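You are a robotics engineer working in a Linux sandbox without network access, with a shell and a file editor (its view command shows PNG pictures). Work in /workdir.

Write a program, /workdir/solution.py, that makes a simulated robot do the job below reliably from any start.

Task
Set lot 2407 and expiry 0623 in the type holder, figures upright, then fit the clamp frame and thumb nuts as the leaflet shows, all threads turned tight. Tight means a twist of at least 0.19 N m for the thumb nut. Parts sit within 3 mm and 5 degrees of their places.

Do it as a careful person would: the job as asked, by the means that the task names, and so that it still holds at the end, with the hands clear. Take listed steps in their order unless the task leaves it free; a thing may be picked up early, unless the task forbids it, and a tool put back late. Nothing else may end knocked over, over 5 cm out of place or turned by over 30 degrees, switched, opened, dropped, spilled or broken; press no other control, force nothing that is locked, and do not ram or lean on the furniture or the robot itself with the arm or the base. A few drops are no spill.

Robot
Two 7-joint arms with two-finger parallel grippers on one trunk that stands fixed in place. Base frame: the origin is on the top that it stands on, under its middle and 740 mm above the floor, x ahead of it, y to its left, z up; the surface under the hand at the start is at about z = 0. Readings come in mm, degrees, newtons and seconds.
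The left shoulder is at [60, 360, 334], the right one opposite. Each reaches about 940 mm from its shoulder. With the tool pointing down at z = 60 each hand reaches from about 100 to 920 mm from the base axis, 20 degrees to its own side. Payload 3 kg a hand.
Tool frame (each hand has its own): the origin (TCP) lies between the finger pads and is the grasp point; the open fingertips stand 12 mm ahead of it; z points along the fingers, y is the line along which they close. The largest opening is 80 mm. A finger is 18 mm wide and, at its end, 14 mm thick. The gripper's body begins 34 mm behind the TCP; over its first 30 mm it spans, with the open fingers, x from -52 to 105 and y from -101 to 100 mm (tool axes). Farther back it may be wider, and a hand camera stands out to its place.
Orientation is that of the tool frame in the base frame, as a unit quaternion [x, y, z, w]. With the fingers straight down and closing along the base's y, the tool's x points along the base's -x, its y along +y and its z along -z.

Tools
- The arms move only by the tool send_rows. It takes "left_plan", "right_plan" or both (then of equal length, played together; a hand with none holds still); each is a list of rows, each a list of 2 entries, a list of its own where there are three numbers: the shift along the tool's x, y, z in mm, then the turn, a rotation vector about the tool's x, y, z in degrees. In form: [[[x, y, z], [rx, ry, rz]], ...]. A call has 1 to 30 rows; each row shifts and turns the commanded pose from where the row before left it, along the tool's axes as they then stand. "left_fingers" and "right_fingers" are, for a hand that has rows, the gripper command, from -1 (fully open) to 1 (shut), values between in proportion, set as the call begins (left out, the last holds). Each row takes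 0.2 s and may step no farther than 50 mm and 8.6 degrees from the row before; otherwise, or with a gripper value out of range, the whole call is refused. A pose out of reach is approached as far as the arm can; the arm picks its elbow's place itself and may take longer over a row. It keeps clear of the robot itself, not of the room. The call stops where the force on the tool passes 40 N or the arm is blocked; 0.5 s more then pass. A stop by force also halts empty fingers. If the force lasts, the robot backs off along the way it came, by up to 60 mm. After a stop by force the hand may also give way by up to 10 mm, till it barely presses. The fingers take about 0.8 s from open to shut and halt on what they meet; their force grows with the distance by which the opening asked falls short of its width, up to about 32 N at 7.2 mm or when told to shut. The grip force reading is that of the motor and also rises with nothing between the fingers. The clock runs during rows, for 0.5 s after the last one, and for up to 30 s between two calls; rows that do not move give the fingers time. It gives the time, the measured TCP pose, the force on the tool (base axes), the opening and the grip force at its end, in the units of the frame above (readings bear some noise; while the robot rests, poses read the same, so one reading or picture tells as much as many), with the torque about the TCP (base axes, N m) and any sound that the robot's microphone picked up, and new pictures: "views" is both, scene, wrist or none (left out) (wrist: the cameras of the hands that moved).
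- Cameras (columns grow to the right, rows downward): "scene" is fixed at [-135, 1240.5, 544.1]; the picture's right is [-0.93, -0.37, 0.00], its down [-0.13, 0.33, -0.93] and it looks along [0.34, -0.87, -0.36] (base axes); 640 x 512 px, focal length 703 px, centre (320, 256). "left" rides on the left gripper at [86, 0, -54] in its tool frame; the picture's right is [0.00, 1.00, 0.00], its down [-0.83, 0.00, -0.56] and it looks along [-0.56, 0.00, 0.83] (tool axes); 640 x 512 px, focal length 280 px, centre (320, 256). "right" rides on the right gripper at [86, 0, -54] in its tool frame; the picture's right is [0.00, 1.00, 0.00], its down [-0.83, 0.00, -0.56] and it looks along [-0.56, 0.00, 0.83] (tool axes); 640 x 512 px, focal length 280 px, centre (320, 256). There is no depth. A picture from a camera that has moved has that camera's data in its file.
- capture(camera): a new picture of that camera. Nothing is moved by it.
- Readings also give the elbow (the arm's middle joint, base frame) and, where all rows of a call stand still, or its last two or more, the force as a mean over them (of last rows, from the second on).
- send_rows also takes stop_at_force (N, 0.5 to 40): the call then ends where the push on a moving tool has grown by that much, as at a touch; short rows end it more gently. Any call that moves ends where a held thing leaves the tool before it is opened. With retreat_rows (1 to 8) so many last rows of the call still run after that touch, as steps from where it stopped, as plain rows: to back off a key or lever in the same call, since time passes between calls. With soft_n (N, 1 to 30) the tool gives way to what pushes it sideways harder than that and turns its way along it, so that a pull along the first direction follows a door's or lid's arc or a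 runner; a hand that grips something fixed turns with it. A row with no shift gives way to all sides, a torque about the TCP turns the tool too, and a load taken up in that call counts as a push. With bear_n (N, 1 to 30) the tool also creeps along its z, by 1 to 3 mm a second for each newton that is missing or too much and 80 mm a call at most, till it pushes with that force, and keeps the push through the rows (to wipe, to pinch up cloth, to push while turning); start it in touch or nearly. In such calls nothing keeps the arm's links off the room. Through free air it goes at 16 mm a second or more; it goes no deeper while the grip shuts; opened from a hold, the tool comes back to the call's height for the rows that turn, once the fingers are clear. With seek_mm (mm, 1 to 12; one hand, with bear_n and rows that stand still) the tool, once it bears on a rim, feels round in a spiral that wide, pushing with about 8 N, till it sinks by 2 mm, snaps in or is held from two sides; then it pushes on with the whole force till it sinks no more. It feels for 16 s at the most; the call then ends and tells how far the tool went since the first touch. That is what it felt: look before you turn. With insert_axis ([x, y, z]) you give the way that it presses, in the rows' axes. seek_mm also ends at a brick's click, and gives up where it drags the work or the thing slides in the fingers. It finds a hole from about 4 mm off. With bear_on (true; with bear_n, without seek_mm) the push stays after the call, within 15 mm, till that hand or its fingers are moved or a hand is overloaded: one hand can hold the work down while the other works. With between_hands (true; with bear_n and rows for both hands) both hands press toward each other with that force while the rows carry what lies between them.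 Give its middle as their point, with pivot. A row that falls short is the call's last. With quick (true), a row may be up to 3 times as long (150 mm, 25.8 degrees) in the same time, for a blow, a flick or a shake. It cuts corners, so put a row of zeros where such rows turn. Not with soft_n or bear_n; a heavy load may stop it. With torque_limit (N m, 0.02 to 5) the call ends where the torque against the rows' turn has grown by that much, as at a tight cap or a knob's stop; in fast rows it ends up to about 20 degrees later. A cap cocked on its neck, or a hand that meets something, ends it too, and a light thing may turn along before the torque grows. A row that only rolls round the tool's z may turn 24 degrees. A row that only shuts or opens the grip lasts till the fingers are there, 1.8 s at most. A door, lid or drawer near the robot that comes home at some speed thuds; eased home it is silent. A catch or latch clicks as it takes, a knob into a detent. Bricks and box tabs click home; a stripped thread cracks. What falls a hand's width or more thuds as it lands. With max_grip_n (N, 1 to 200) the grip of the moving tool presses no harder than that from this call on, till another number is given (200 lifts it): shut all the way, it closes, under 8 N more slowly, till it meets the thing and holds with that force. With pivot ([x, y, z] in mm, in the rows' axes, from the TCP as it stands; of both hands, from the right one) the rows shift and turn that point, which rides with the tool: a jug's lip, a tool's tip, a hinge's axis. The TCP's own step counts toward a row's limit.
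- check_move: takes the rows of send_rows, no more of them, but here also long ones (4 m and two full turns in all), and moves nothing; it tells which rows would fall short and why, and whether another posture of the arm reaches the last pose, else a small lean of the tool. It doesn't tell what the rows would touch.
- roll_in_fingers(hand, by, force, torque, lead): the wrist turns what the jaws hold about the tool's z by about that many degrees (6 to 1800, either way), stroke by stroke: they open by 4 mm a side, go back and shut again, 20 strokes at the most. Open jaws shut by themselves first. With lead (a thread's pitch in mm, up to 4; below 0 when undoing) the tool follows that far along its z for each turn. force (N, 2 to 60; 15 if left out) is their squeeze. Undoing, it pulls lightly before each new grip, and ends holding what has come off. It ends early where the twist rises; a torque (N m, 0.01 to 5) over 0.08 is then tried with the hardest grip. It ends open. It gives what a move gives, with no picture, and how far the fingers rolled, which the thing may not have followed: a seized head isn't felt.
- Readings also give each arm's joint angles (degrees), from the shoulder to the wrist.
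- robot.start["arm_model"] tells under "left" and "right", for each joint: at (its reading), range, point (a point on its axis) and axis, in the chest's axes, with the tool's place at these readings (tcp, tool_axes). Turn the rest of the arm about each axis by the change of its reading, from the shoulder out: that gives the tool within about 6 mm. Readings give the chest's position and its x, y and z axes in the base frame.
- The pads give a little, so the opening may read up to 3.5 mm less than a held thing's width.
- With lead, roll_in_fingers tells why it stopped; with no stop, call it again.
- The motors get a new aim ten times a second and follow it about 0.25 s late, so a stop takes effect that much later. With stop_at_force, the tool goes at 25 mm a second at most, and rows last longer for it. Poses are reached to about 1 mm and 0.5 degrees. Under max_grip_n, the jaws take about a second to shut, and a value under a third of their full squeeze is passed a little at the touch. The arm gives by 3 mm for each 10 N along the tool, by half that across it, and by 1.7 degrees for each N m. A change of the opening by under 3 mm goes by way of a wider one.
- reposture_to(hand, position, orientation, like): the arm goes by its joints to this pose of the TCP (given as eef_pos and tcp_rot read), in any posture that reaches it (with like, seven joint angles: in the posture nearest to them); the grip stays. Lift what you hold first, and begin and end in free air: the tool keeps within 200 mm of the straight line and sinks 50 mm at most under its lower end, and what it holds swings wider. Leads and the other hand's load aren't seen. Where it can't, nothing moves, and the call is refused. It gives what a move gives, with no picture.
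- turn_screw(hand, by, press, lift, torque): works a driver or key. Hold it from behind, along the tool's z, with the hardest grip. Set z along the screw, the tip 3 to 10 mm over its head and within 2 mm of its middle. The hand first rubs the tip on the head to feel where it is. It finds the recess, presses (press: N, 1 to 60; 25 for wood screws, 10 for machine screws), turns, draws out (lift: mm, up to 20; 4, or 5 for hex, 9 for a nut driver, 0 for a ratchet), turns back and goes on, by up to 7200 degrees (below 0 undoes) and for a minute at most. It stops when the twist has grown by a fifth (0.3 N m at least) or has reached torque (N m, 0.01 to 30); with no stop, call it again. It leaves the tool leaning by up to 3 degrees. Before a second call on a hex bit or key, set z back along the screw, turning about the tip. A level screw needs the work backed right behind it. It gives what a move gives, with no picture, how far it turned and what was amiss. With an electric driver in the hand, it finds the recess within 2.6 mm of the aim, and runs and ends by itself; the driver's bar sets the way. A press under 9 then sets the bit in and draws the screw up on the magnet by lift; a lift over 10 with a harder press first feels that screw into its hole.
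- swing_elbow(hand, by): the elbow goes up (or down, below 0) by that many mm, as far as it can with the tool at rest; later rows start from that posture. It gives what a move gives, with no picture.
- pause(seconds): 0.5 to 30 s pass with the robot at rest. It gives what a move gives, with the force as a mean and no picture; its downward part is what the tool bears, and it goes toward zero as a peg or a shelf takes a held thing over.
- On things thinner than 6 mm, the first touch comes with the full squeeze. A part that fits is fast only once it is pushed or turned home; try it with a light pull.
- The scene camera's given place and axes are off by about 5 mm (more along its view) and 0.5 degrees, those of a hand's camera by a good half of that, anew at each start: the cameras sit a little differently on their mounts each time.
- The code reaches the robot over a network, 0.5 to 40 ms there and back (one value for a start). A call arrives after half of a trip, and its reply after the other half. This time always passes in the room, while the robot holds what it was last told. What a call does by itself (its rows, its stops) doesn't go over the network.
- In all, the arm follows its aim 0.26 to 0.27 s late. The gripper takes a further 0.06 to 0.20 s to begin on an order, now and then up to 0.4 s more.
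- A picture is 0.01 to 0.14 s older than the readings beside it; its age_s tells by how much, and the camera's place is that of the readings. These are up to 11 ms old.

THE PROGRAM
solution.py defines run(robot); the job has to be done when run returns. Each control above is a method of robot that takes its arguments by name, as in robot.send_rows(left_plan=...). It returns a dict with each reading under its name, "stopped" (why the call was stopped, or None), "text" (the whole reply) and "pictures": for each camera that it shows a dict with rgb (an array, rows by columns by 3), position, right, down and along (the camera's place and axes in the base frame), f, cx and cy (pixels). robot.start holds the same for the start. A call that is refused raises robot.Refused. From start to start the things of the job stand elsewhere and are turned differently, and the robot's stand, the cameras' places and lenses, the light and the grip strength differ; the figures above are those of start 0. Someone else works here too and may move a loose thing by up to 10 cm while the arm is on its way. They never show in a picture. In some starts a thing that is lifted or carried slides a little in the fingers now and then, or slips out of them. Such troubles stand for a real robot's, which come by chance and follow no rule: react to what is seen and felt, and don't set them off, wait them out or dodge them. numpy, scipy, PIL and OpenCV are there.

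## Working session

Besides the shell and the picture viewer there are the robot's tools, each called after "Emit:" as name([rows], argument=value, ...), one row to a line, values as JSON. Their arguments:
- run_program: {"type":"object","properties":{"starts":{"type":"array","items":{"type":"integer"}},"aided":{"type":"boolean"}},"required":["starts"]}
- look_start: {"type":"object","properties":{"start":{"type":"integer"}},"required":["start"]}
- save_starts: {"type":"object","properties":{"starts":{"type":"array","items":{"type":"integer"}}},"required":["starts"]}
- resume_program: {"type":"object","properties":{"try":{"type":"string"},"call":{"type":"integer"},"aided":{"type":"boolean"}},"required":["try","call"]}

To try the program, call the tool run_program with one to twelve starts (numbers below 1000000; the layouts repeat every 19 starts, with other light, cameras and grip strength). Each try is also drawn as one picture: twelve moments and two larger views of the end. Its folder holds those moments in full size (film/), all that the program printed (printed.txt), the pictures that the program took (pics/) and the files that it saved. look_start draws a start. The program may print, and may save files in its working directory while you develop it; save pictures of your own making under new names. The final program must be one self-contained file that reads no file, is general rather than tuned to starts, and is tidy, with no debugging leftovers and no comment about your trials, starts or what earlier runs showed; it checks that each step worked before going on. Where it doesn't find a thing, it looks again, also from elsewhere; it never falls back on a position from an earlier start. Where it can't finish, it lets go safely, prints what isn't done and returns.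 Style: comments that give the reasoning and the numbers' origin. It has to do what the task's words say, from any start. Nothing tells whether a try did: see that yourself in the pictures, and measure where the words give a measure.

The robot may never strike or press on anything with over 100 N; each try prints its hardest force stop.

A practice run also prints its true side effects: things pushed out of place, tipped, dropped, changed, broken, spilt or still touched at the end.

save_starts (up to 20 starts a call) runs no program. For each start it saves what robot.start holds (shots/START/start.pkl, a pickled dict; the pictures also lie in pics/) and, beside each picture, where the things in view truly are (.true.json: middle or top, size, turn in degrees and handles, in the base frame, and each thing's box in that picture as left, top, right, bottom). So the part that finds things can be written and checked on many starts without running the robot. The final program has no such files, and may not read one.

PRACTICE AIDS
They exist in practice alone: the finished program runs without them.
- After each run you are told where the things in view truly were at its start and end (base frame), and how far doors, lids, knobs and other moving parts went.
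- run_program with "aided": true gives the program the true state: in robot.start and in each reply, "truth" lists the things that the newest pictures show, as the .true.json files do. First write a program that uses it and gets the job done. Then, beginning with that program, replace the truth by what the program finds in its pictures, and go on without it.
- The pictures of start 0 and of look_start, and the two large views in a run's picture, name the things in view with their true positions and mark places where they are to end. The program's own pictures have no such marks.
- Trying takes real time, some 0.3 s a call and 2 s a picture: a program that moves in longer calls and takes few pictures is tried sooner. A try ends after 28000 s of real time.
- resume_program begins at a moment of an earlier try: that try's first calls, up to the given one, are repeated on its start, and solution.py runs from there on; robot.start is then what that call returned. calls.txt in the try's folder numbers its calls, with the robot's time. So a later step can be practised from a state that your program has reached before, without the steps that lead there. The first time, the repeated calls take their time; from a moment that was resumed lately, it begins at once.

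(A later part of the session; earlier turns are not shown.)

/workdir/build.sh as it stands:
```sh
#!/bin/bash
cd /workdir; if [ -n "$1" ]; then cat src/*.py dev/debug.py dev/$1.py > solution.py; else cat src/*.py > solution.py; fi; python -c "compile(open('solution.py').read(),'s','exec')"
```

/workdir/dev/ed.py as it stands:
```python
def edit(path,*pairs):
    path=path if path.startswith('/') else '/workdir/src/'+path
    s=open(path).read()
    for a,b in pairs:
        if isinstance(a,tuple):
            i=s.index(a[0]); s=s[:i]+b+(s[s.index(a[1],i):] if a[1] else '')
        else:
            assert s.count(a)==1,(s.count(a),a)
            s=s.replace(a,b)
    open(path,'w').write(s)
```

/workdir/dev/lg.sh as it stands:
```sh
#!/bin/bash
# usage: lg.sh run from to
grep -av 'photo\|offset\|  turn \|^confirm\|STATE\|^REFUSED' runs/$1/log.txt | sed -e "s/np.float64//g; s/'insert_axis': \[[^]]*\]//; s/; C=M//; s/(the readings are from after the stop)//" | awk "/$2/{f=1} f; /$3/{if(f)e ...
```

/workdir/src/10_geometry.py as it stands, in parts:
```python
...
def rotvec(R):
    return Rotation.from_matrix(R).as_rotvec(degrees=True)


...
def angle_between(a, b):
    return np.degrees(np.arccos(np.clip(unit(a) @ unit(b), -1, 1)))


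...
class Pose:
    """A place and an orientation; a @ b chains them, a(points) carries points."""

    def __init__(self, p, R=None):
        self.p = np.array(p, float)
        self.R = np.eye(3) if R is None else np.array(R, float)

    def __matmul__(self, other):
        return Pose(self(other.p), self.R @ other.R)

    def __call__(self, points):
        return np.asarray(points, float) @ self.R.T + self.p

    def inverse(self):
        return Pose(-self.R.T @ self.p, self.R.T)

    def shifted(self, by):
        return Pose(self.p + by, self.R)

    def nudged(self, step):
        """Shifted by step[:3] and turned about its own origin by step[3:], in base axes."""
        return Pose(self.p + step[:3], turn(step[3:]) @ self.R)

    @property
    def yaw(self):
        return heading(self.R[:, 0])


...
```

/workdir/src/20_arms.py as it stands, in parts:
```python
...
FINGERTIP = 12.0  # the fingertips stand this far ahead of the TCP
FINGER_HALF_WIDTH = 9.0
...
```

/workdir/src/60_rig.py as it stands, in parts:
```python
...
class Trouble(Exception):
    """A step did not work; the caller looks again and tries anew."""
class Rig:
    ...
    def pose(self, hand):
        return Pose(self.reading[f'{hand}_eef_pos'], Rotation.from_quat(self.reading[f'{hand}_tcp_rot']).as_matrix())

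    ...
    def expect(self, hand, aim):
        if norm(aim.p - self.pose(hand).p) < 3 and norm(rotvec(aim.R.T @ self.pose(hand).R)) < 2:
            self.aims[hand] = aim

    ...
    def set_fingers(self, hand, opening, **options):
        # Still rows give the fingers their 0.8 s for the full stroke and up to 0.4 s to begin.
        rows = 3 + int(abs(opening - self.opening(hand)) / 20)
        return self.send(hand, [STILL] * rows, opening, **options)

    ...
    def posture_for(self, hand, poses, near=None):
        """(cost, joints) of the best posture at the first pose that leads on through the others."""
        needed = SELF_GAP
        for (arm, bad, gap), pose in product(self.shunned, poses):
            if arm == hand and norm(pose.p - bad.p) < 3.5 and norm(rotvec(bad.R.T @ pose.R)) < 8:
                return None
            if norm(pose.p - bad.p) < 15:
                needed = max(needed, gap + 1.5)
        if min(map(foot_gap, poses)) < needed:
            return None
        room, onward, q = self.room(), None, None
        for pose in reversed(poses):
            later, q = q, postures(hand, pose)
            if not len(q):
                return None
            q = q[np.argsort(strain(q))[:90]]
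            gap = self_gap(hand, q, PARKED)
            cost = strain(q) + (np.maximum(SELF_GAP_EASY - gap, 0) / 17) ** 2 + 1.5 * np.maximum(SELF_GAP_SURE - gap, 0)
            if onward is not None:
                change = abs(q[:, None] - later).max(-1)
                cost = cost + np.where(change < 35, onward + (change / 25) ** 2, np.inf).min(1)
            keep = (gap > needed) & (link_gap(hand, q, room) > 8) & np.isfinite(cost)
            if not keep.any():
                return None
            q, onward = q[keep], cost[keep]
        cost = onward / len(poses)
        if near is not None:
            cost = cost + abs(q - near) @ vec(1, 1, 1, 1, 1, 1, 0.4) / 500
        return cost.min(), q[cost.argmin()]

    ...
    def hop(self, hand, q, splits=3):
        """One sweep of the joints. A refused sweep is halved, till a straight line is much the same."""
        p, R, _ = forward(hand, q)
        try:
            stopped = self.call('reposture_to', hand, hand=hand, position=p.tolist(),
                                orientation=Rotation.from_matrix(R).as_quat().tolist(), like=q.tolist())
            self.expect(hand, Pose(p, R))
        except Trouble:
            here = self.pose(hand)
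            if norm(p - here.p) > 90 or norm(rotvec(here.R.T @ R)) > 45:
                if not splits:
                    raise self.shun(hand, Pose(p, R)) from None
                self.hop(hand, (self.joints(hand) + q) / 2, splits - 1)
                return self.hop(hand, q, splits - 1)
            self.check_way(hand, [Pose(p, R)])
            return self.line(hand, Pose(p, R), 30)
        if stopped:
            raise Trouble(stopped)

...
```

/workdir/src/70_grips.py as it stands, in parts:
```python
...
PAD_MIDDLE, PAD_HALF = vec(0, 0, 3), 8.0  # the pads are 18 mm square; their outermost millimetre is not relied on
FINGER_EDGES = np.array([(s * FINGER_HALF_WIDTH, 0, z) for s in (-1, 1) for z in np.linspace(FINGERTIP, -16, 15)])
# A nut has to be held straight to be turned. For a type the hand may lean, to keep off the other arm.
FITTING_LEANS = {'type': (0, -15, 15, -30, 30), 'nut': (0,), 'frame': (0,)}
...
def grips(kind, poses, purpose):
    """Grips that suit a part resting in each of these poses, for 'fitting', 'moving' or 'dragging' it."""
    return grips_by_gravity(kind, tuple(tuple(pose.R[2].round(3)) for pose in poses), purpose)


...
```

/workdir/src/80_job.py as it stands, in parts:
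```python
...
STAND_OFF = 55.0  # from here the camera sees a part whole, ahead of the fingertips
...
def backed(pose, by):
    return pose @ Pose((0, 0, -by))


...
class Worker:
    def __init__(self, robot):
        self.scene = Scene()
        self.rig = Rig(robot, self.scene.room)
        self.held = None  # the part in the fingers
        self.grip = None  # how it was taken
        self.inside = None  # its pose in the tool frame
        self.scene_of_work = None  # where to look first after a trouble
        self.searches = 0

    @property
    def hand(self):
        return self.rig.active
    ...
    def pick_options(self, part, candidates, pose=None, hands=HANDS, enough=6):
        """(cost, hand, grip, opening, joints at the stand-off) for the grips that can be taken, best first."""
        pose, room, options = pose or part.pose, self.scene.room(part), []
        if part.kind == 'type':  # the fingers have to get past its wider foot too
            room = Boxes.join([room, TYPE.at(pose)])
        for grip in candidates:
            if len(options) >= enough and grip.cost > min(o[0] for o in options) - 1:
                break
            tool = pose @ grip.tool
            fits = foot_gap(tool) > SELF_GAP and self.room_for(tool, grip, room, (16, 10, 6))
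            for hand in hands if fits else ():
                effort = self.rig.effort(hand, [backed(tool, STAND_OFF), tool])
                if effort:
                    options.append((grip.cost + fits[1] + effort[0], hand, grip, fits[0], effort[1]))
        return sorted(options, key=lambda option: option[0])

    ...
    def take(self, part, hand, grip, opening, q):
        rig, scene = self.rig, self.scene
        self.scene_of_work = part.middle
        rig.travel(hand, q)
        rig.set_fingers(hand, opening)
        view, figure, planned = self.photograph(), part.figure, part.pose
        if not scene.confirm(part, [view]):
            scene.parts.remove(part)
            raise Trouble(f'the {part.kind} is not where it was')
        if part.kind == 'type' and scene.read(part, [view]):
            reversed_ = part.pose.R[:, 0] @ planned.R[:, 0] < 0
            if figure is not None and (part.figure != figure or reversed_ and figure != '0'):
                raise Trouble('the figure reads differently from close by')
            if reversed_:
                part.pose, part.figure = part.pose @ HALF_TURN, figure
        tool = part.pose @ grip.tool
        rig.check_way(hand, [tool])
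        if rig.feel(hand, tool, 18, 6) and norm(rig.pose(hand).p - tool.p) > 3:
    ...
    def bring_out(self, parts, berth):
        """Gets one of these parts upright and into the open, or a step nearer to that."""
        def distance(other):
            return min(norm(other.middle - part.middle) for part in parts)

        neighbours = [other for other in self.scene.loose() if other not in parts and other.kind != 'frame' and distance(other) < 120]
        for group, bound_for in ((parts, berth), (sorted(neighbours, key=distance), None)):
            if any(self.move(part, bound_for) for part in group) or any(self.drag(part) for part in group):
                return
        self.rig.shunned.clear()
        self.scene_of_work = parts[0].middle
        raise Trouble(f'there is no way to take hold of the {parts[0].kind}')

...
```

```bash
cd /workdir; for s in 63 57 69 59 58 60; do echo == $s; grep -a "^gripped" runs/025_start$s/log.txt | awk '{printf "%s/%s ", $2,$3}'; echo; done; grep -a -A14 "== figure 4 in pocket 2" runs/025_start59/log.txt | head -40 | cut -c1-250
```

```text
== 63
15.9/20.0 24.4/20.4 21.0/19.9 15.7/20.4 15.7/20.1 15.7/19.9 15.6/19.9 15.4/20.2 15.3/19.9 13.7/19.8 15.8/20.1 13.8/20.3 21.0/20.2 21.0/20.4 21.1/19.9 21.0/20.1 21.0/20.1 21.2/20.0 20.9/20.2 21.1/20.4 21.0/19.8 21.1/20.1 21.1/20.7 20.9/20.3 20.9/19.7 21.1/20.3 21.4/20.3 21.2/20.1 21.1/19.8 20.9/20.2 20.9/20.2 
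== 57
15.7/24.1 15.6/24.5 15.5/23.9 21.1/23.2 21.2/23.7 20.9/23.5 21.0/23.9 21.0/23.4 21.1/23.8 21.0/24.6 21.1/23.8 20.8/23.8 20.9/24.0 20.9/24.4 21.1/23.9 20.8/23.9 21.1/23.9 21.1/23.5 21.0/23.5 20.9/23.8 20.8/24.1 20.8/24.2 21.1/23.8 
== 69
15.5/35.8 15.2/35.7 15.4/36.1 15.3/35.6 15.7/35.8 13.6/36.4 15.2/36.2 20.6/36.6 13.6/36.1 15.4/36.2 15.2/36.2 15.4/36.3 21.2/36.1 20.8/36.2 20.9/35.9 20.8/35.7 20.8/36.4 20.7/36.0 20.8/36.2 21.1/36.0 20.6/35.8 20.6/36.0 21.0/36.3 20.6/36.3 20.6/36.4 21.1/35.9 21.0/36.2 20.8/35.8 20.8/36.3 20.9/35.9 20.9/36.3 20.5/35.8 
== 59
15.3/34.3 20.7/34.0 20.7/34.1 21.1/33.8 20.8/34.0 20.8/33.8 20.7/33.8 20.9/34.0 20.7/34.3 20.9/33.8 20.8/33.6 20.6/33.9 20.6/34.2 20.6/33.9 21.0/33.7 20.5/34.4 20.8/33.5 20.9/34.3 20.8/34.5 20.9/33.9 20.7/33.7 
== 58
15.5/27.1 15.4/27.4 15.8/26.8 13.8/27.2 15.6/26.9 15.4/27.0 15.4/27.0 15.2/26.8 15.4/26.8 35.9/26.7 25.7/26.8 25.7/27.0 
== 60
13.5/32.0 15.6/31.9 15.4/32.1 13.6/32.2 15.3/31.9 15.5/32.6 13.8/31.6 15.4/32.2 15.6/32.2 13.7/32.1 15.2/31.8 15.2/31.9 15.4/31.9 35.6/32.3 25.5/31.5 25.1/31.7 25.5/32.0 
== figure 4 in pocket 2
fit plans 2.4 right [ 98. 175.  13.] lean 15
#56 photo 17 right t130.6
confirm type 4 0.94 [-0.46  0.07 -0.  ] 4.2
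gripped 20.7 34.0 [-0.1   0.84  0.23]
TROUBLE the fingers did not close on the type as they should
#60 STATE before1
#65 photo 18 right t147.3
#71 photo 19 left t161.8
confirm type 3 0.91 [-0.46  0.39  0.  ] -1.1
confirm type None 0.82 [-0.25  0.43  0.  ] -2.5
confirm type 0 0.84 [ 0.27 -0.26  0.  ] -2.9
confirm type 6 0.87 [0.31 1.96 0.  ] -6.4
LOOSE frame None [ 436. -323.   18.] [-0.  0.  1.]; type 0 [462. -28.  13.] [ 0. -0.  1.]; type 7 [367. -12.  13.] [-0. -0.  1.]; type 3 [170. 143.  13.] [ 0. -0.  1.]; type None [311.  81.   7.] [ 1.  -0.2  0. ]; type 0 [188. 274.  13.] [ 0. -0.  1.
== figure 4 in pocket 2
fit plans 2.5 right [ 97. 174.  13.] lean 15
#77 photo 20 right t177.9
confirm type 4 0.91 [-0.75  0.46 -0.  ] -0.2
gripped 20.7 34.1 [ 0.85  0.17 -0.85]
TROUBLE the fingers did not close on the type as they should
#81 STATE before2
#86 photo 21 right t194.5
#91 photo 22 left t205.9
confirm type 3 0.92 [ 0.28 -0.29  0.  ] -0.2
confirm type None 0.81 [ 0.76 -1.02  0.  ] 0.7
confirm type 0 0.87 [0.49 0.12 0.  ] 0.0
confirm type 6 0.88 [ 0.75 -0.39 -0.  ] -1.0
LOOSE frame None [ 436. -323.   18.] [-0.  0.  1.]; type 0 [462. -28.  13.] [ 0. -0.  1.]; type 7 [367. -12.  13.] [-0. -0.  1.]; type 3 [170. 143.  13.] [ 0. -0.  1.]; type None [311.  81.   7.] [ 1.  -0.2  0. ]; type 0 [189. 274.  13.] [ 0. -0.  1.
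== figure 4 in pocket 2
fit plans 2.5 right [ 98. 174.  13.] lean 15
#97 photo 23 right t221.5
confirm type 4 0.92 [-0.53  0.37 -0.  ] 0.7
gripped 21.1 33.8 [ 0.11  0.27 -0.65]
TROUBLE the fingers did not close on the type as they should
#101 STATE before3
#106 photo 24 right t238.8
#111 photo 25 left t251.1
confirm type 3 0.93 [-0.2   0.37  0.  ] 0.0
confirm type None 0.88 [ 0.45 -0.05  0.  ] 0.9
confirm type 0 0.85 [-0.24  0.24  0.  ] 0.2
```

```bash
cd /workdir; cat > /tmp/e1.py <<'E'
import sys; sys.path.insert(0,'/workdir/dev')
from ed import edit
edit('70_grips.py',
("FINGER_EDGES = np.array([(s * FINGER_HALF_WIDTH, 0, z) for s in (-1, 1) for z in np.linspace(FINGERTIP, -16, 15)])",
"""FINGER_EDGES = np.array([(s * FINGER_HALF_WIDTH, 0, z) for s in (-1, 1) for z in np.linspace(FINGERTIP, -16, 15)]
                        + [(s * FINGER_HALF_WIDTH, 0, FINGERTIP) for s in np.linspace(-1, 1, 11)])"""))
edit('80_job.py',
("""        self.searches = 0

    @property""","""        self.searches = 0
        self.missed = []  # tool poses at which the fingers did not get hold of a part

    @property"""),
("""            for hand in hands if fits else ():
                effort = self.rig.effort(hand, [backed(tool, STAND_OFF), tool])
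                if effort:
                    options.append((grip.cost + fits[1] + effort[0], hand, grip, fits[0], effort[1]))
""","""            misses = sum(tool.is_near(missed, 8, 10) for missed in self.missed)
            for hand in hands if fits and misses < 3 else ():
                effort = self.rig.effort(hand, [backed(tool, STAND_OFF), tool])
                if effort:
                    options.append((grip.cost + fits[1] + effort[0] + 2 * misses, hand, grip, fits[0], effort[1]))
"""),
("""            scene.parts.remove(part)
            raise Trouble('the fingers met something on their way in')""","""            scene.parts.remove(part)
            self.missed.append(tool)
            raise Trouble('the fingers met something on their way in')"""),
("""            rig.set_fingers(hand, opening)
            raise Trouble(f'the fingers did not""","""            self.missed.append(tool)
            rig.set_fingers(hand, opening)
            raise Trouble(f'the fingers did not"""),
("        self.rig.shunned.clear()\n","        self.rig.shunned.clear()\n        self.missed.clear()\n"))
edit('10_geometry.py',
("""    @property
    def yaw(self):""","""    def is_near(self, other, distance, degrees):
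        return norm(self.p - other.p) < distance and norm(rotvec(other.R.T @ self.R)) < degrees

    @property
    def yaw(self):"""))
edit('60_rig.py',
("if norm(aim.p - self.pose(hand).p) < 3 and norm(rotvec(aim.R.T @ self.pose(hand).R)) < 2:","if aim.is_near(self.pose(hand), 3, 2):"),
("if arm == hand and norm(pose.p - bad.p) < 3.5 and norm(rotvec(bad.R.T @ pose.R)) < 8:","if arm == hand and pose.is_near(bad, 3.5, 8):"),
("""            here = self.pose(hand)
            if norm(p - here.p) > 90 or norm(rotvec(here.R.T @ R)) > 45:""","""            if not Pose(p, R).is_near(self.pose(hand), 90, 45):"""))
E
python /tmp/e1.py
cat > /tmp/g2.py <<'E'
import sys; sys.path.insert(0,'/workdir/dev')
from dv import *
P=Pose((0,0,0))
for k in ('type',):
    for g in grips(k,[P,P],'fitting'): print(k,g.tool.p,round(g.cost,2),g.width,round(angle_between(g.tool.R[:,2],-Z)), g.tool(FINGER_EDGES)[:,2].min().round(1))
E
python /tmp/g2.py; for s in 63 69 60; do echo == $s; grep -a -B12 -A3 "TROUBLE" runs/025_start$s/log.txt | grep -av "^confirm\|^LOOSE" | cut -c1-220 | head -50; done
```

```text
type [ 0.   0.  25.5] 0.21 16.0 0 13.5
type [ 0.   0.  25.5] 0.21 16.0 0 13.5
type [-0.   -1.78 27.9 ] 1.81 16.0 15 14.0
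type [ 0.    1.78 27.9 ] 1.81 16.0 15 14.0
type [ 0.    1.78 27.9 ] 1.81 16.0 15 14.0
type [-0.   -1.78 27.9 ] 1.81 16.0 15 14.0
type [-0.  -2.5 28.6] 3.41 16.0 30 13.7
type [ 0.   2.5 28.6] 3.41 16.0 30 13.7
type [ 0.   2.5 28.6] 3.41 16.0 30 13.7
type [-0.  -2.5 28.6] 3.41 16.0 30 13.7
== 63
#73 photo 19 left t186.9
== laying the parts out
== figure 2 in pocket 1
fit plans 2.4 left [279. 229.  13.] lean 15 5.6 right [126. 193.  13.] lean 30
#76 photo 20 left t194.7
gripped 21.0 19.9 [-0.29 -0.32  0.34]
TROUBLE the fingers did not close on the type as they should
#80 STATE before1
#84 photo 21 right t212.3
#86 photo 22 right t216.7
--
#161 photo 36 left t371.5
in hand [0.89 0.9 ] [-0.97  0.02  0.44] 15.4
   offset [-0.25 -1.06 -0.83]
   offset [-0.25 -1.06 -0.83]
   offset [-0.25 -1.06 -0.83]
#167 photo 37 left t381.2
sits type 0 0.97 [-0.2   0.07  0.14] [-0.1  -0.12 -0.01] 0.2
== figure 6 in pocket 6
move plan type None [221.67  16.86   6.9 ] [-0.51 -0.86 -0.  ] (np.float64(4.7), 'left', 16.0, array([265., 135.,   0.]), [30, 60], 0)
#171 photo 38 left t390.5
gripped 15.3 19.9 [ 0.1  -0.04  0.06]
TROUBLE the type has slipped
#175 STATE before2
#176 t400.5 reposture_to {'hand': 'left', 'position': [208.37806897524558, 3.8668132027707287, 142.81529662743512], 'orientation': [0.9763825861650424, 0.12854320606946867, 0.1721625934348043, -0.02266563541681563], 'lik
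#179 photo 39 left t408.0
--
gripped 13.8 20.3 [ 0.02 -0.02 -0.01]
#230 photo 50 right t518.6
in hand [0.87 0.87] [ 1.43  0.07 -1.27] 13.8
#233 t523.6 send_rows {'stop_at_force': 3} p [264. 135.  18.] F [0.5 0.3 0.8] T [-0.03  0.01  0.01] gap 13.8 | stopped in row 8 (right hand): the force on the tool changed by as much as was asked; the commanded pose now 
#236 photo 51 right t527.8
== figure 2 in pocket 7
fit plans 2.2 left [264. 135.  13.] lean 15
#241 photo 52 left t538.3
gripped 21.0 20.2 [ 0.18 -0.07 -0.05]
TROUBLE the fingers did not close on the type as they should
#245 STATE before3
#251 photo 53 right t560.0
#253 photo 54 right t564.1
== figure 2 in pocket 7
fit plans 2.2 left [264. 135.  13.] lean 15
#258 photo 55 left t575.9
gripped 21.0 20.4 [ 0.5   0.7  -0.14]
TROUBLE the fingers did not close on the type as they should
#262 STATE before4
#267 photo 56 right t594.7
#269 photo 57 right t598.8
== figure 2 in pocket 7
fit plans 2.2 left [264. 135.  13.] lean 15
== 69
   offset [ 0.56 -0.81 -0.01]
   offset [ 0.56 -0.81 -0.01]
   offset [ 0.56 -0.81 -0.01]
line missed [-0.25  0.47 -3.6 ] ] right_elbow: [152.3, -224.2, 618.5] right joints allow a turn about the tool's z of: [180.0, -230.0] chest position: [0.1, 0.1, 334.0] chest axes: [[1.0, 0.0, 0.0], [0.0, 1.0, 0.0], [0.0
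#86 photo 22 right t190.7
sits type 0 0.92 [-0.38  0.   -0.05] [ 0.01 -0.29 -0.  ] 0.1
== figure 7 in pocket 4
fit plans 10.9 right [168. 313.  13.] lean 30
move plan type 7 [168.4  313.08  13.  ] [ 0. -0.  1.] (np.float64(9.2), 'right', 16.0, array([355.,  75.,   0.]), [40, 40], 0)
#90 photo 23 right t199.3
SHUN right [173.91 309.59  21.1 ] -32 [-0.42  0.27 -0.87] [ 37.  51.  40. 104.  -0.  29. -84.] 26
TROUBLE the right arm does not get there
#90 STATE before1
#95 photo 24 right t208.9
#98 photo 25 right t215.7
--
in hand [0.91 0.91] [-1.41 -0.11  0.35] 15.2
   offset [ 0.11  1.28 -0.44]
   offset [ 0.11  1.28 -0.44]
   offset [ 0.11  1.28 -0.44]
line missed [-0.5  -0.43 -3.4 ] ] right_elbow: [142.2, -252.5, 630.5] right joints allow a turn about the tool's z of: [150.0, -230.0] chest position: [0.1, 0.1, 334.0] chest axes: [[1.0, 0.0, 0.0], [0.0, 1.0, 0.0], [0.0
#161 photo 37 right t336.9
sits type 0 0.99 [-0.35  0.03 -0.23] [-0.01 -0.28  0.01] 0.3
== figure 6 in pocket 6
fit plans 6.1 right [256. 349.  13.] lean 30
#164 photo 38 right t342.1
gripped 20.6 36.6 [-0.27 -0.49  0.15]
TROUBLE the fingers did not close on the type as they should
#168 STATE before2
#173 photo 39 right t360.1
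#176 photo 40 right t367.4
--
in hand [0.89 0.89] [-1.47 -0.1   0.79] 15.4
   offset [ 0.43  1.3  10.01]
#235 t486.4 send_rows {'seek_mm': 2.5, 'bear_n': 8, 'insert_axis': [-9.655022942397243e-06, 1.7164177929435546e-05, 0.9999999998060857]} p [259.6  -3.   46.1] F [ 0.  -0.5  1.5] T [ 0.03  0.03 -0.01] gap 15.3 | the right
   offset [-0.24  1.91 -0.8 ]
   offset [-0.24  1.91 -0.8 ]
#238 photo 52 right t490.4
sits type 2 0.89 [-0.32  0.   -0.19] [-0.   -0.25  0.02] 0.2
== figure 3 in pocket 8
fit plans 4.8 right [438. 185.  13.] lean 30
#241 photo 53 right t496.2
gripped 21.2 36.1 [-0.92 -0.04 -0.42]
TROUBLE the fingers did not close on the type as they should
#245 STATE before3
#249 photo 54 right t511.5
#252 photo 55 right t516.9
== figure 3 in pocket 8
fit plans 4.5 right [438. 185.  13.] lean 30
#256 photo 56 right t525.5
== 60
in hand [0.88 0.88] [-0.62  0.12  1.03] 13.7
#197 t399.3 send_rows {'stop_at_force': 3} p [311.6 -75.1  18.4] F [0.7 0.1 0.3] T [ 0.02 -0.01  0.  ] gap 13.7 | stopped in row 9 (left hand): the force on the tool changed by as much as was asked; the commanded pose no
#200 photo 43 left t403.6
== figure 2 in pocket 7
fit plans 0.3 left [311. -75.  13.] lean 0
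#203 photo 44 left t409.6
gripped 15.2 31.8 [ 0.43 -0.2  -0.8 ]
#209 t421.0 send_rows {'views': 'wrist'} p [ 240.1 -153.1   98. ] F [-0.6 -0.2 -0.1] T [-0.01  0.01 -0.07] gap 0.1 | stopped in row 2 (left hand): the held thing left the tool; C=M
#209 photo 45 left t421.0
in hand [0. 0.] [0. 0. 0.] 0.1
TROUBLE the type has shifted in the fingers
#209 STATE before1
#212 photo 46 left t426.0
#214 photo 47 left t430.3
```

```bash
cd /workdir; ./build.sh full
```

```text
(no output)
```

Emit:
run_program(starts=[63,57,69,59,61,62], aided=true)

```text
start 63: the program ran to its end; ended at 1591 s after 847 calls; force stops 0; side effects: none; picture: runs/026_start63/film.png
truly, at the start (base frame, mm): figure two type middle [280.0, 229.0, 14.0], turned -52.0 degrees; figure four type middle [329.0, 176.0, 14.0], turned -134.0 degrees; figure zero type middle [394.0, -270.0, 14.0], turned -35.0 degrees; figure seven type middle [329.0, -325.0, 14.0], turned 113.0 degrees; figure zero type middle [305.0, -189.0, 14.0], turned 8.0 degrees; figure six type middle [267.0, -60.0, 7.0], turned -33.0 degrees; figure two type middle [126.0, 193.0, 14.0], turned 177.0 degrees; figure three type middle [263.0, -157.0, 14.0], turned -39.0 degrees; blue clamp frame middle [283.0, -498.0, 18.0], turned -71.0 degrees; thumb nut middle [128.0, -258.0, 9.0], turned -4.0 degrees; thumb nut middle [284.0, -250.0, 9.0], turned -102.0 degrees; code leaflet middle [545.0, -175.0, 133.0], turned -91.0 degrees; figure one type middle [364.0, -5.0, 22.0], turned -85.0 degrees; frame rest middle [283.0, -498.0, 7.0], turned -71.0 degrees; type board middle [340.0, -23.0, 7.0], turned -85.0 degrees; figure eight type middle [322.0, -105.0, 22.0], turned -85.0 degrees
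truly, at the end (base frame, mm): figure two type middle [210.0, -128.0, 34.0], turned -90.0 degrees; figure four type middle [210.0, -146.0, 34.0], turned -90.0 degrees; figure zero type middle [210.0, -216.0, 34.0], turned -90.0 degrees; figure seven type middle [210.0, -184.0, 34.0], turned -90.0 degrees; figure zero type middle [210.0, -166.0, 34.0], turned -90.0 degrees; figure six type middle [210.0, -235.0, 34.0], turned -90.0 degrees; figure two type middle [210.0, -254.0, 34.0], turned -90.0 degrees; figure three type middle [210.0, -272.0, 34.0], turned -90.0 degrees; blue clamp frame middle [210.0, -200.0, 36.0], turned 90.0 degrees; thumb nut middle [306.0, -286.0, 13.0], turned 152.0 degrees; thumb nut middle [210.0, -82.0, 49.0], turned -99.0 degrees
figure 7 in pocket 4: the type is not where it was
the thumb nut at the EXP end: the left arm does not get there
the thumb nut at the EXP end: the nut is not as it was put down
the thumb nut at the EXP end: the nut is not where it was
undone ['the thumb nut at the EXP end']

start 57: the program ran to its end; ended at 951 s after 444 calls; force stops 1, the hardest at 40 N; side effects: none; picture: runs/026_start57/film.png
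truly, at the start (base frame, mm): figure two type middle [386.0, 184.0, 14.0], turned -125.0 degrees; figure four type middle [227.0, 213.0, 22.0], turned -2.0 degrees; figure zero type middle [400.0, 280.0, 14.0], turned -17.0 degrees; figure seven type middle [170.0, 505.0, 14.0], turned 48.0 degrees; figure zero type middle [223.0, 257.0, 22.0], turned 46.0 degrees; figure six type middle [365.0, 111.0, 14.0], turned -60.0 degrees; figure two type middle [329.0, 43.0, 14.0], turned 81.0 degrees; figure three type middle [453.0, 389.0, 14.0], turned 172.0 degrees; blue clamp frame middle [445.0, -112.0, 18.0], turned -100.0 degrees; thumb nut middle [220.0, -104.0, 9.0], turned -9.0 degrees; thumb nut middle [269.0, -35.0, 9.0], turned -95.0 degrees; figure one type middle [390.0, 441.0, 22.0], turned -90.0 degrees; code leaflet middle [588.0, 257.0, 133.0], turned -90.0 degrees; type board middle [365.0, 425.0, 7.0], turned -90.0 degrees; figure five type middle [340.0, 441.0, 22.0], turned -90.0 degrees; figure eight type middle [340.0, 345.0, 22.0], turned -90.0 degrees
truly, at the end (base frame, mm): figure two type middle [260.0, 222.0, 34.0], turned -90.0 degrees; figure four type middle [260.0, 203.0, 34.0], turned -90.0 degrees; figure zero type middle [260.0, 185.0, 34.0], turned 90.0 degrees; figure seven type middle [260.0, 166.0, 34.0], turned -90.0 degrees; figure zero type middle [260.0, 135.0, 34.0], turned 90.0 degrees; figure six type middle [260.0, 115.0, 34.0], turned -90.0 degrees; figure two type middle [260.0, 96.0, 34.0], turned -91.0 degrees; figure three type middle [260.0, 77.0, 34.0], turned -91.0 degrees; blue clamp frame middle [260.0, 149.0, 36.0], turned 90.0 degrees; thumb nut middle [260.0, 32.0, 49.0], turned 50.0 degrees; thumb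 nut middle [260.0, 268.0, 49.0], turned -124.0 degrees
the thumb nut at the LOT end: the fingers met something on their way in
the thumb nut at the LOT end: the fingers met something on their way in
the thumb nut at the LOT end: the fingers met something on their way in
the thumb nut at the LOT end: the fingers met something on their way in
the thumb nut at the LOT end: the fingers met something on their way in
undone []

start 69: the program ran to its end; ended at 817 s after 410 calls; force stops 0; side effects: none; picture: runs/026_start69/film.png
truly, at the start (base frame, mm): figure two type middle [433.0, 88.0, 14.0], turned -171.0 degrees; figure four type middle [340.0, 509.0, 14.0], turned -19.0 degrees; figure zero type middle [338.0, 200.0, 14.0], turned 4.0 degrees; figure seven type middle [168.0, 313.0, 14.0], turned 148.0 degrees; figure zero type middle [202.0, 236.0, 14.0], turned -109.0 degrees; figure six type middle [256.0, 349.0, 14.0], turned -81.0 degrees; figure two type middle [307.0, 141.0, 7.0], turned -138.0 degrees; figure three type middle [438.0, 186.0, 14.0], turned 129.0 degrees; blue clamp frame middle [334.0, -192.0, 18.0], turned -74.0 degrees; thumb nut middle [300.0, -21.0, 9.0], turned 125.0 degrees; thumb nut middle [154.0, -219.0, 9.0], turned -127.0 degrees; figure one type middle [390.0, 341.0, 22.0], turned -90.0 degrees; figure five type middle [340.0, 341.0, 22.0], turned -90.0 degrees; type board middle [365.0, 325.0, 7.0], turned -90.0 degrees; code leaflet middle [584.0, 16.0, 133.0], turned -92.0 degrees; figure eight type middle [340.0, 245.0, 22.0], turned -90.0 degrees
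truly, at the end (base frame, mm): figure two type middle [260.0, 122.0, 34.0], turned -90.0 degrees; figure four type middle [260.0, 103.0, 34.0], turned -90.0 degrees; figure zero type middle [260.0, 84.0, 34.0], turned -90.0 degrees; figure seven type middle [260.0, 66.0, 34.0], turned -90.0 degrees; figure zero type middle [260.0, 35.0, 34.0], turned -90.0 degrees; figure six type middle [260.0, 15.0, 34.0], turned -90.0 degrees; figure two type middle [260.0, -4.0, 34.0], turned -90.0 degrees; figure three type middle [260.0, -23.0, 34.0], turned -90.0 degrees; blue clamp frame middle [260.0, 49.0, 36.0], turned -90.0 degrees; thumb nut middle [260.0, 168.0, 49.0], turned 168.0 degrees; thumb nut middle [260.0, -68.0, 49.0], turned 172.0 degrees
undone []

start 59: the program ran to its end; ended at 776 s after 378 calls; force stops 0; side effects: none; picture: runs/026_start59/film.png
truly, at the start (base frame, mm): figure two type middle [312.0, 81.0, 7.0], turned -7.0 degrees; figure four type middle [98.0, 175.0, 14.0], turned 151.0 degrees; figure zero type middle [461.0, -28.0, 14.0], turned -112.0 degrees; figure seven type middle [366.0, -12.0, 14.0], turned -101.0 degrees; figure zero type middle [188.0, 274.0, 14.0], turned -94.0 degrees; figure six type middle [251.0, 360.0, 14.0], turned 168.0 degrees; figure two type middle [410.0, 76.0, 14.0], turned -51.0 degrees; figure three type middle [170.0, 143.0, 14.0], turned 42.0 degrees; blue clamp frame middle [436.0, -322.0, 18.0], turned -106.0 degrees; thumb nut middle [399.0, -116.0, 9.0], turned 126.0 degrees; thumb nut middle [314.0, -317.0, 9.0], turned 145.0 degrees; code leaflet middle [616.0, -72.0, 133.0], turned -90.0 degrees; figure one type middle [390.0, 241.0, 22.0], turned -90.0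 degrees; frame rest middle [436.0, -322.0, 7.0], turned -106.0 degrees; figure eight type middle [340.0, 145.0, 22.0], turned -90.0 degrees; type board middle [365.0, 225.0, 7.0], turned -90.0 degrees
truly, at the end (base frame, mm): figure two type middle [260.0, -104.0, 34.0], turned -90.0 degrees; figure four type middle [260.0, 3.0, 34.0], turned -90.0 degrees; figure zero type middle [260.0, -15.0, 34.0], turned 90.0 degrees; figure seven type middle [260.0, -35.0, 34.0], turned -90.0 degrees; figure zero type middle [260.0, -65.0, 34.0], turned 90.0 degrees; figure six type middle [260.0, -84.0, 34.0], turned -90.0 degrees; figure two type middle [260.0, 22.0, 34.0], turned -90.0 degrees; figure three type middle [260.0, -123.0, 34.0], turned -90.0 degrees; blue clamp frame middle [260.0, -49.0, 36.0], turned -90.0 degrees; thumb nut middle [260.0, 68.0, 49.0], turned 147.0 degrees; thumb nut middle [260.0, -168.0, 49.0], turned -143.0 degrees
undone []

start 61: the program ran to its end; ended at 762 s after 362 calls; force stops 1, the hardest at 40 N; side effects: none; picture: runs/026_start61/film.png
truly, at the start (base frame, mm): figure two type middle [341.0, -14.0, 14.0], turned -116.0 degrees; figure four type middle [571.0, 258.0, 14.0], turned -106.0 degrees; figure zero type middle [187.0, 172.0, 14.0], turned -127.0 degrees; figure seven type middle [329.0, 98.0, 14.0], turned 14.0 degrees; figure zero type middle [285.0, 387.0, 14.0], turned 82.0 degrees; figure six type middle [349.0, 54.0, 14.0], turned -45.0 degrees; figure two type middle [269.0, 243.0, 14.0], turned 125.0 degrees; figure three type middle [506.0, 235.0, 14.0], turned 144.0 degrees; blue clamp frame middle [388.0, -209.0, 18.0], turned -77.0 degrees; thumb nut middle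 [447.0, -13.0, 9.0], turned -176.0 degrees; thumb nut middle [411.0, -373.0, 9.0], turned -174.0 degrees; figure one type middle [390.0, 241.0, 22.0], turned -90.0 degrees; code leaflet middle [598.0, -39.0, 133.0], turned -85.0 degrees; type board middle [365.0, 225.0, 7.0], turned -90.0 degrees; figure five type middle [340.0, 241.0, 22.0], turned -90.0 degrees; type brush middle [635.0, 470.0, 17.0], turned -100.0 degrees
truly, at the end (base frame, mm): figure two type middle [260.0, 23.0, 34.0], turned -90.0 degrees; figure four type middle [260.0, 3.0, 34.0], turned -90.0 degrees; figure zero type middle [260.0, -15.0, 34.0], turned -90.0 degrees; figure seven type middle [260.0, -35.0, 34.0], turned -90.0 degrees; figure zero type middle [260.0, -66.0, 34.0], turned 90.0 degrees; figure six type middle [260.0, -84.0, 34.0], turned -90.0 degrees; figure two type middle [260.0, -104.0, 34.0], turned -90.0 degrees; figure three type middle [260.0, -123.0, 34.0], turned -90.0 degrees; blue clamp frame middle [260.0, -51.0, 36.0], turned -90.0 degrees; thumb nut middle [260.0, 68.0, 49.0], turned 29.0 degrees; thumb nut middle [260.0, -168.0, 49.0], turned 86.0 degrees
figure 4 in pocket 2: the type is not where it was
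undone []

start 62: the program ran to its end; ended at 760 s after 361 calls; force stops 1, the hardest at 40 N; side effects: none; picture: runs/026_start62/film.png
truly, at the start (base frame, mm): figure two type middle [434.0, 133.0, 14.0], turned -116.0 degrees; figure zero type middle [351.0, -24.0, 14.0], turned -15.0 degrees; figure seven type middle [407.0, -19.0, 14.0], turned -38.0 degrees; figure zero type middle [505.0, 360.0, 14.0], turned 14.0 degrees; figure six type middle [449.0, -2.0, 14.0], turned 151.0 degrees; figure two type middle [300.0, 437.0, 14.0], turned 73.0 degrees; figure three type middle [293.0, 402.0, 14.0], turned 78.0 degrees; blue clamp frame middle [413.0, -237.0, 18.0], turned -90.0 degrees; thumb nut middle [340.0, 46.0, 9.0], turned 49.0 degrees; thumb nut middle [476.0, -260.0, 9.0], turned -79.0 degrees; code leaflet middle [606.0, 6.0, 133.0], turned -87.0 degrees; frame rest middle [413.0, -237.0, 7.0], turned -90.0 degrees; figure one type middle [390.0, 291.0, 22.0], turned -90.0 degrees; figure five type middle [340.0, 291.0, 22.0], turned -90.0 degrees; type board middle [365.0, 275.0, 7.0], turned -90.0 degrees; figure eight type middle [340.0, 195.0, 22.0], turned -90.0 degrees
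truly, at the end (base frame, mm): figure two type middle [260.0, 73.0, 34.0], turned -90.0 degrees; figure four type middle [260.0, 54.0, 34.0], turned -90.0 degrees; figure zero type middle [260.0, 34.0, 34.0], turned -90.0 degrees; figure seven type middle [260.0, 15.0, 34.0], turned -90.0 degrees; figure zero type middle [260.0, -16.0, 34.0], turned -90.0 degrees; figure six type middle [260.0, -35.0, 34.0], turned -90.0 degrees; figure two type middle [260.0, -54.0, 34.0], turned -90.0 degrees; figure three type middle [260.0, -73.0, 34.0], turned -90.0 degrees; blue clamp frame middle [260.0, 1.0, 36.0], turned -90.0 degrees; thumb nut middle [260.0, 118.0, 49.0], turned -129.0 degrees; thumb nut middle [260.0, -118.0, 49.0], turned -131.0 degrees
figure 4 in pocket 2: the type is not where it was
undone []
```

```bash
cd /workdir; grep -a -n "cornered\|drag plan\|move plan" runs/026_start63/log.txt | cut -c1-220; echo; dev/lg.sh 026_start63 '== the thumb nut at the EXP' 'zzzz' 230 | grep -av "^confirm type" | head -70
```

```text
36:cornered type [267.68 -59.69   6.9 ]
37:move plan type None [267.68 -59.69   6.9 ] [-0.85  0.53 -0.  ] (np.float64(6.4), 'left', 16.0, array([220.,  15.,   0.]), [15, 40], 65)
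47:cornered nut [ 128.2  -257.74   12.  ]
48:move plan nut None [ 128.2  -257.74   12.  ] [-0. -0.  1.] None
49:drag plan nut None [ 128.2  -257.74   12.  ] (np.float64(17.9), 'left', 26.0, array([-35.  ,  60.62,   0.  ]), 35)
114:move plan type 7 [ 280.68 -371.2    13.  ] [ 0. -0.  1.] (np.float64(0.9), 'left', 14.0, array([ 310., -330.,    0.]), [0, 0], 0)
149:move plan type None [220.02  14.44   6.9 ] [-0.51 -0.86 -0.  ] (np.float64(4.6), 'left', 16.0, array([265., 135.,   0.]), [30, 60], 0)
177:move plan type 2 [125.51 193.96  13.  ] [0. 0. 1.] (np.float64(1.8), 'right', 14.0, array([265., 135.,   0.]), [5, 5], 0)
203:move plan type 3 [ 262.83 -157.     13.  ] [-0. -0.  1.] (np.float64(0.7), 'left', 16.0, array([ 310., -330.,    0.]), [0, 0], 0)
300:move plan nut None [  93.43 -197.68   12.  ] [-0.  0.  1.] (np.float64(1.7), 'left', 26.0, array([ 310., -285.,    0.]), [10, 10], 0)
328:move plan nut None [ 310.46 -285.18   12.  ] [-0.  0.  1.] (np.float64(5.3), 'left', 26.0, array([ 310., -285.,    0.]), [15, 59], 74)
345:move plan nut None [175.07 -37.71  12.  ] [ 0. -0.  1.] (np.float64(2.9), 'right', 26.0, array([ 310., -195.,    0.]), [55, 35], 90)

== the thumb nut at the EXP end
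== the thumb nut at the EXP end
fit plans
move plan nut None [  93.43 -197.68   12.  ] [-0.  0.  1.] ((1.7), 'left', 26.0, array([ 310., -285.,    0.]), [10, 10], 0)
gripped 26.0 20.0 [ 0.35  0.12 -0.21]
in hand [0.56 0.56] [-0.3   0.14 -0.3 ] 26.0
#407 t881.1 send_rows {'stop_at_force': 3} p [ 310.9 -284.7   15.6] F [0.  0.3 0.2] T [-0.01 -0.02 -0.02] gap 26.0 | stopped in row 9 (left hand): the force on the tool changed by as much as was asked; the commanded pose now lies 
== the thumb nut at the EXP end
fit plans 0.3 left [ 310. -285.   12.] lean 0
gripped 26.0 20.1 [ 0.45  0.87 -0.1 ]
SHUN left [ 210.48 -317.63   55.6 ] -3 [ 0.  0. -1.] [ 53.  48.  27.  89. -27.  50. -46.] 33
TROUBLE the left arm does not get there
in hand [0.73 0.73] [1.36 0.15 0.25] 24.9
#424 t913.0 send_rows {'stop_at_force': 3} p [ 310.7 -285.    16.7] F [0. 0. 0.] T [ 0.    0.01 -0.04] gap 24.9 | stopped in row 9 (left hand): the force on the tool changed by as much as was asked; the commanded pose now lies on 
== the thumb nut at the EXP end
fit plans
move plan nut None [ 310.46 -285.18   12.  ] [-0.  0.  1.] ((5.3), 'left', 26.0, array([ 310., -285.,    0.]), [15, 59], 74)
gripped 24.7 20.1 [ 0.11 -0.07  0.28]
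in hand [0.76 0.76] [-0.05  0.02 -0.05] 24.8
#445 t992.6 send_rows {'stop_at_force': 3} p [ 312.7 -282.4   25.9] F [ 0.7 -0.4  1.4] T [-0.02 -0.03  0.02] gap 24.7 | stopped in row 9 (left hand): the force on the tool changed by as much as was asked; the commanded pose now li
TROUBLE the nut is not as it was put down
== the thumb nut at the EXP end
fit plans
move plan nut None [175.07 -37.71  12.  ] [ 0. -0.  1.] ((2.9), 'right', 26.0, array([ 310., -195.,    0.]), [55, 35], 90)
TROUBLE the nut is not where it was
== the thumb nut at the EXP end
== the thumb nut at the EXP end
== the thumb nut at the EXP end
== the thumb nut at the EXP end
== the thumb nut at the EXP end
== the thumb nut at the EXP end
== the thumb nut at the EXP end
== the thumb nut at the EXP end
== the thumb nut at the EXP end
== the thumb nut at the EXP end
== the thumb nut at the EXP end
== the thumb nut at the EXP end
== the thumb nut at the EXP end
== the thumb nut at the EXP end
== the thumb nut at the EXP end
UNDONE ['the thumb nut at the EXP end']
cpu 276.067717674
```

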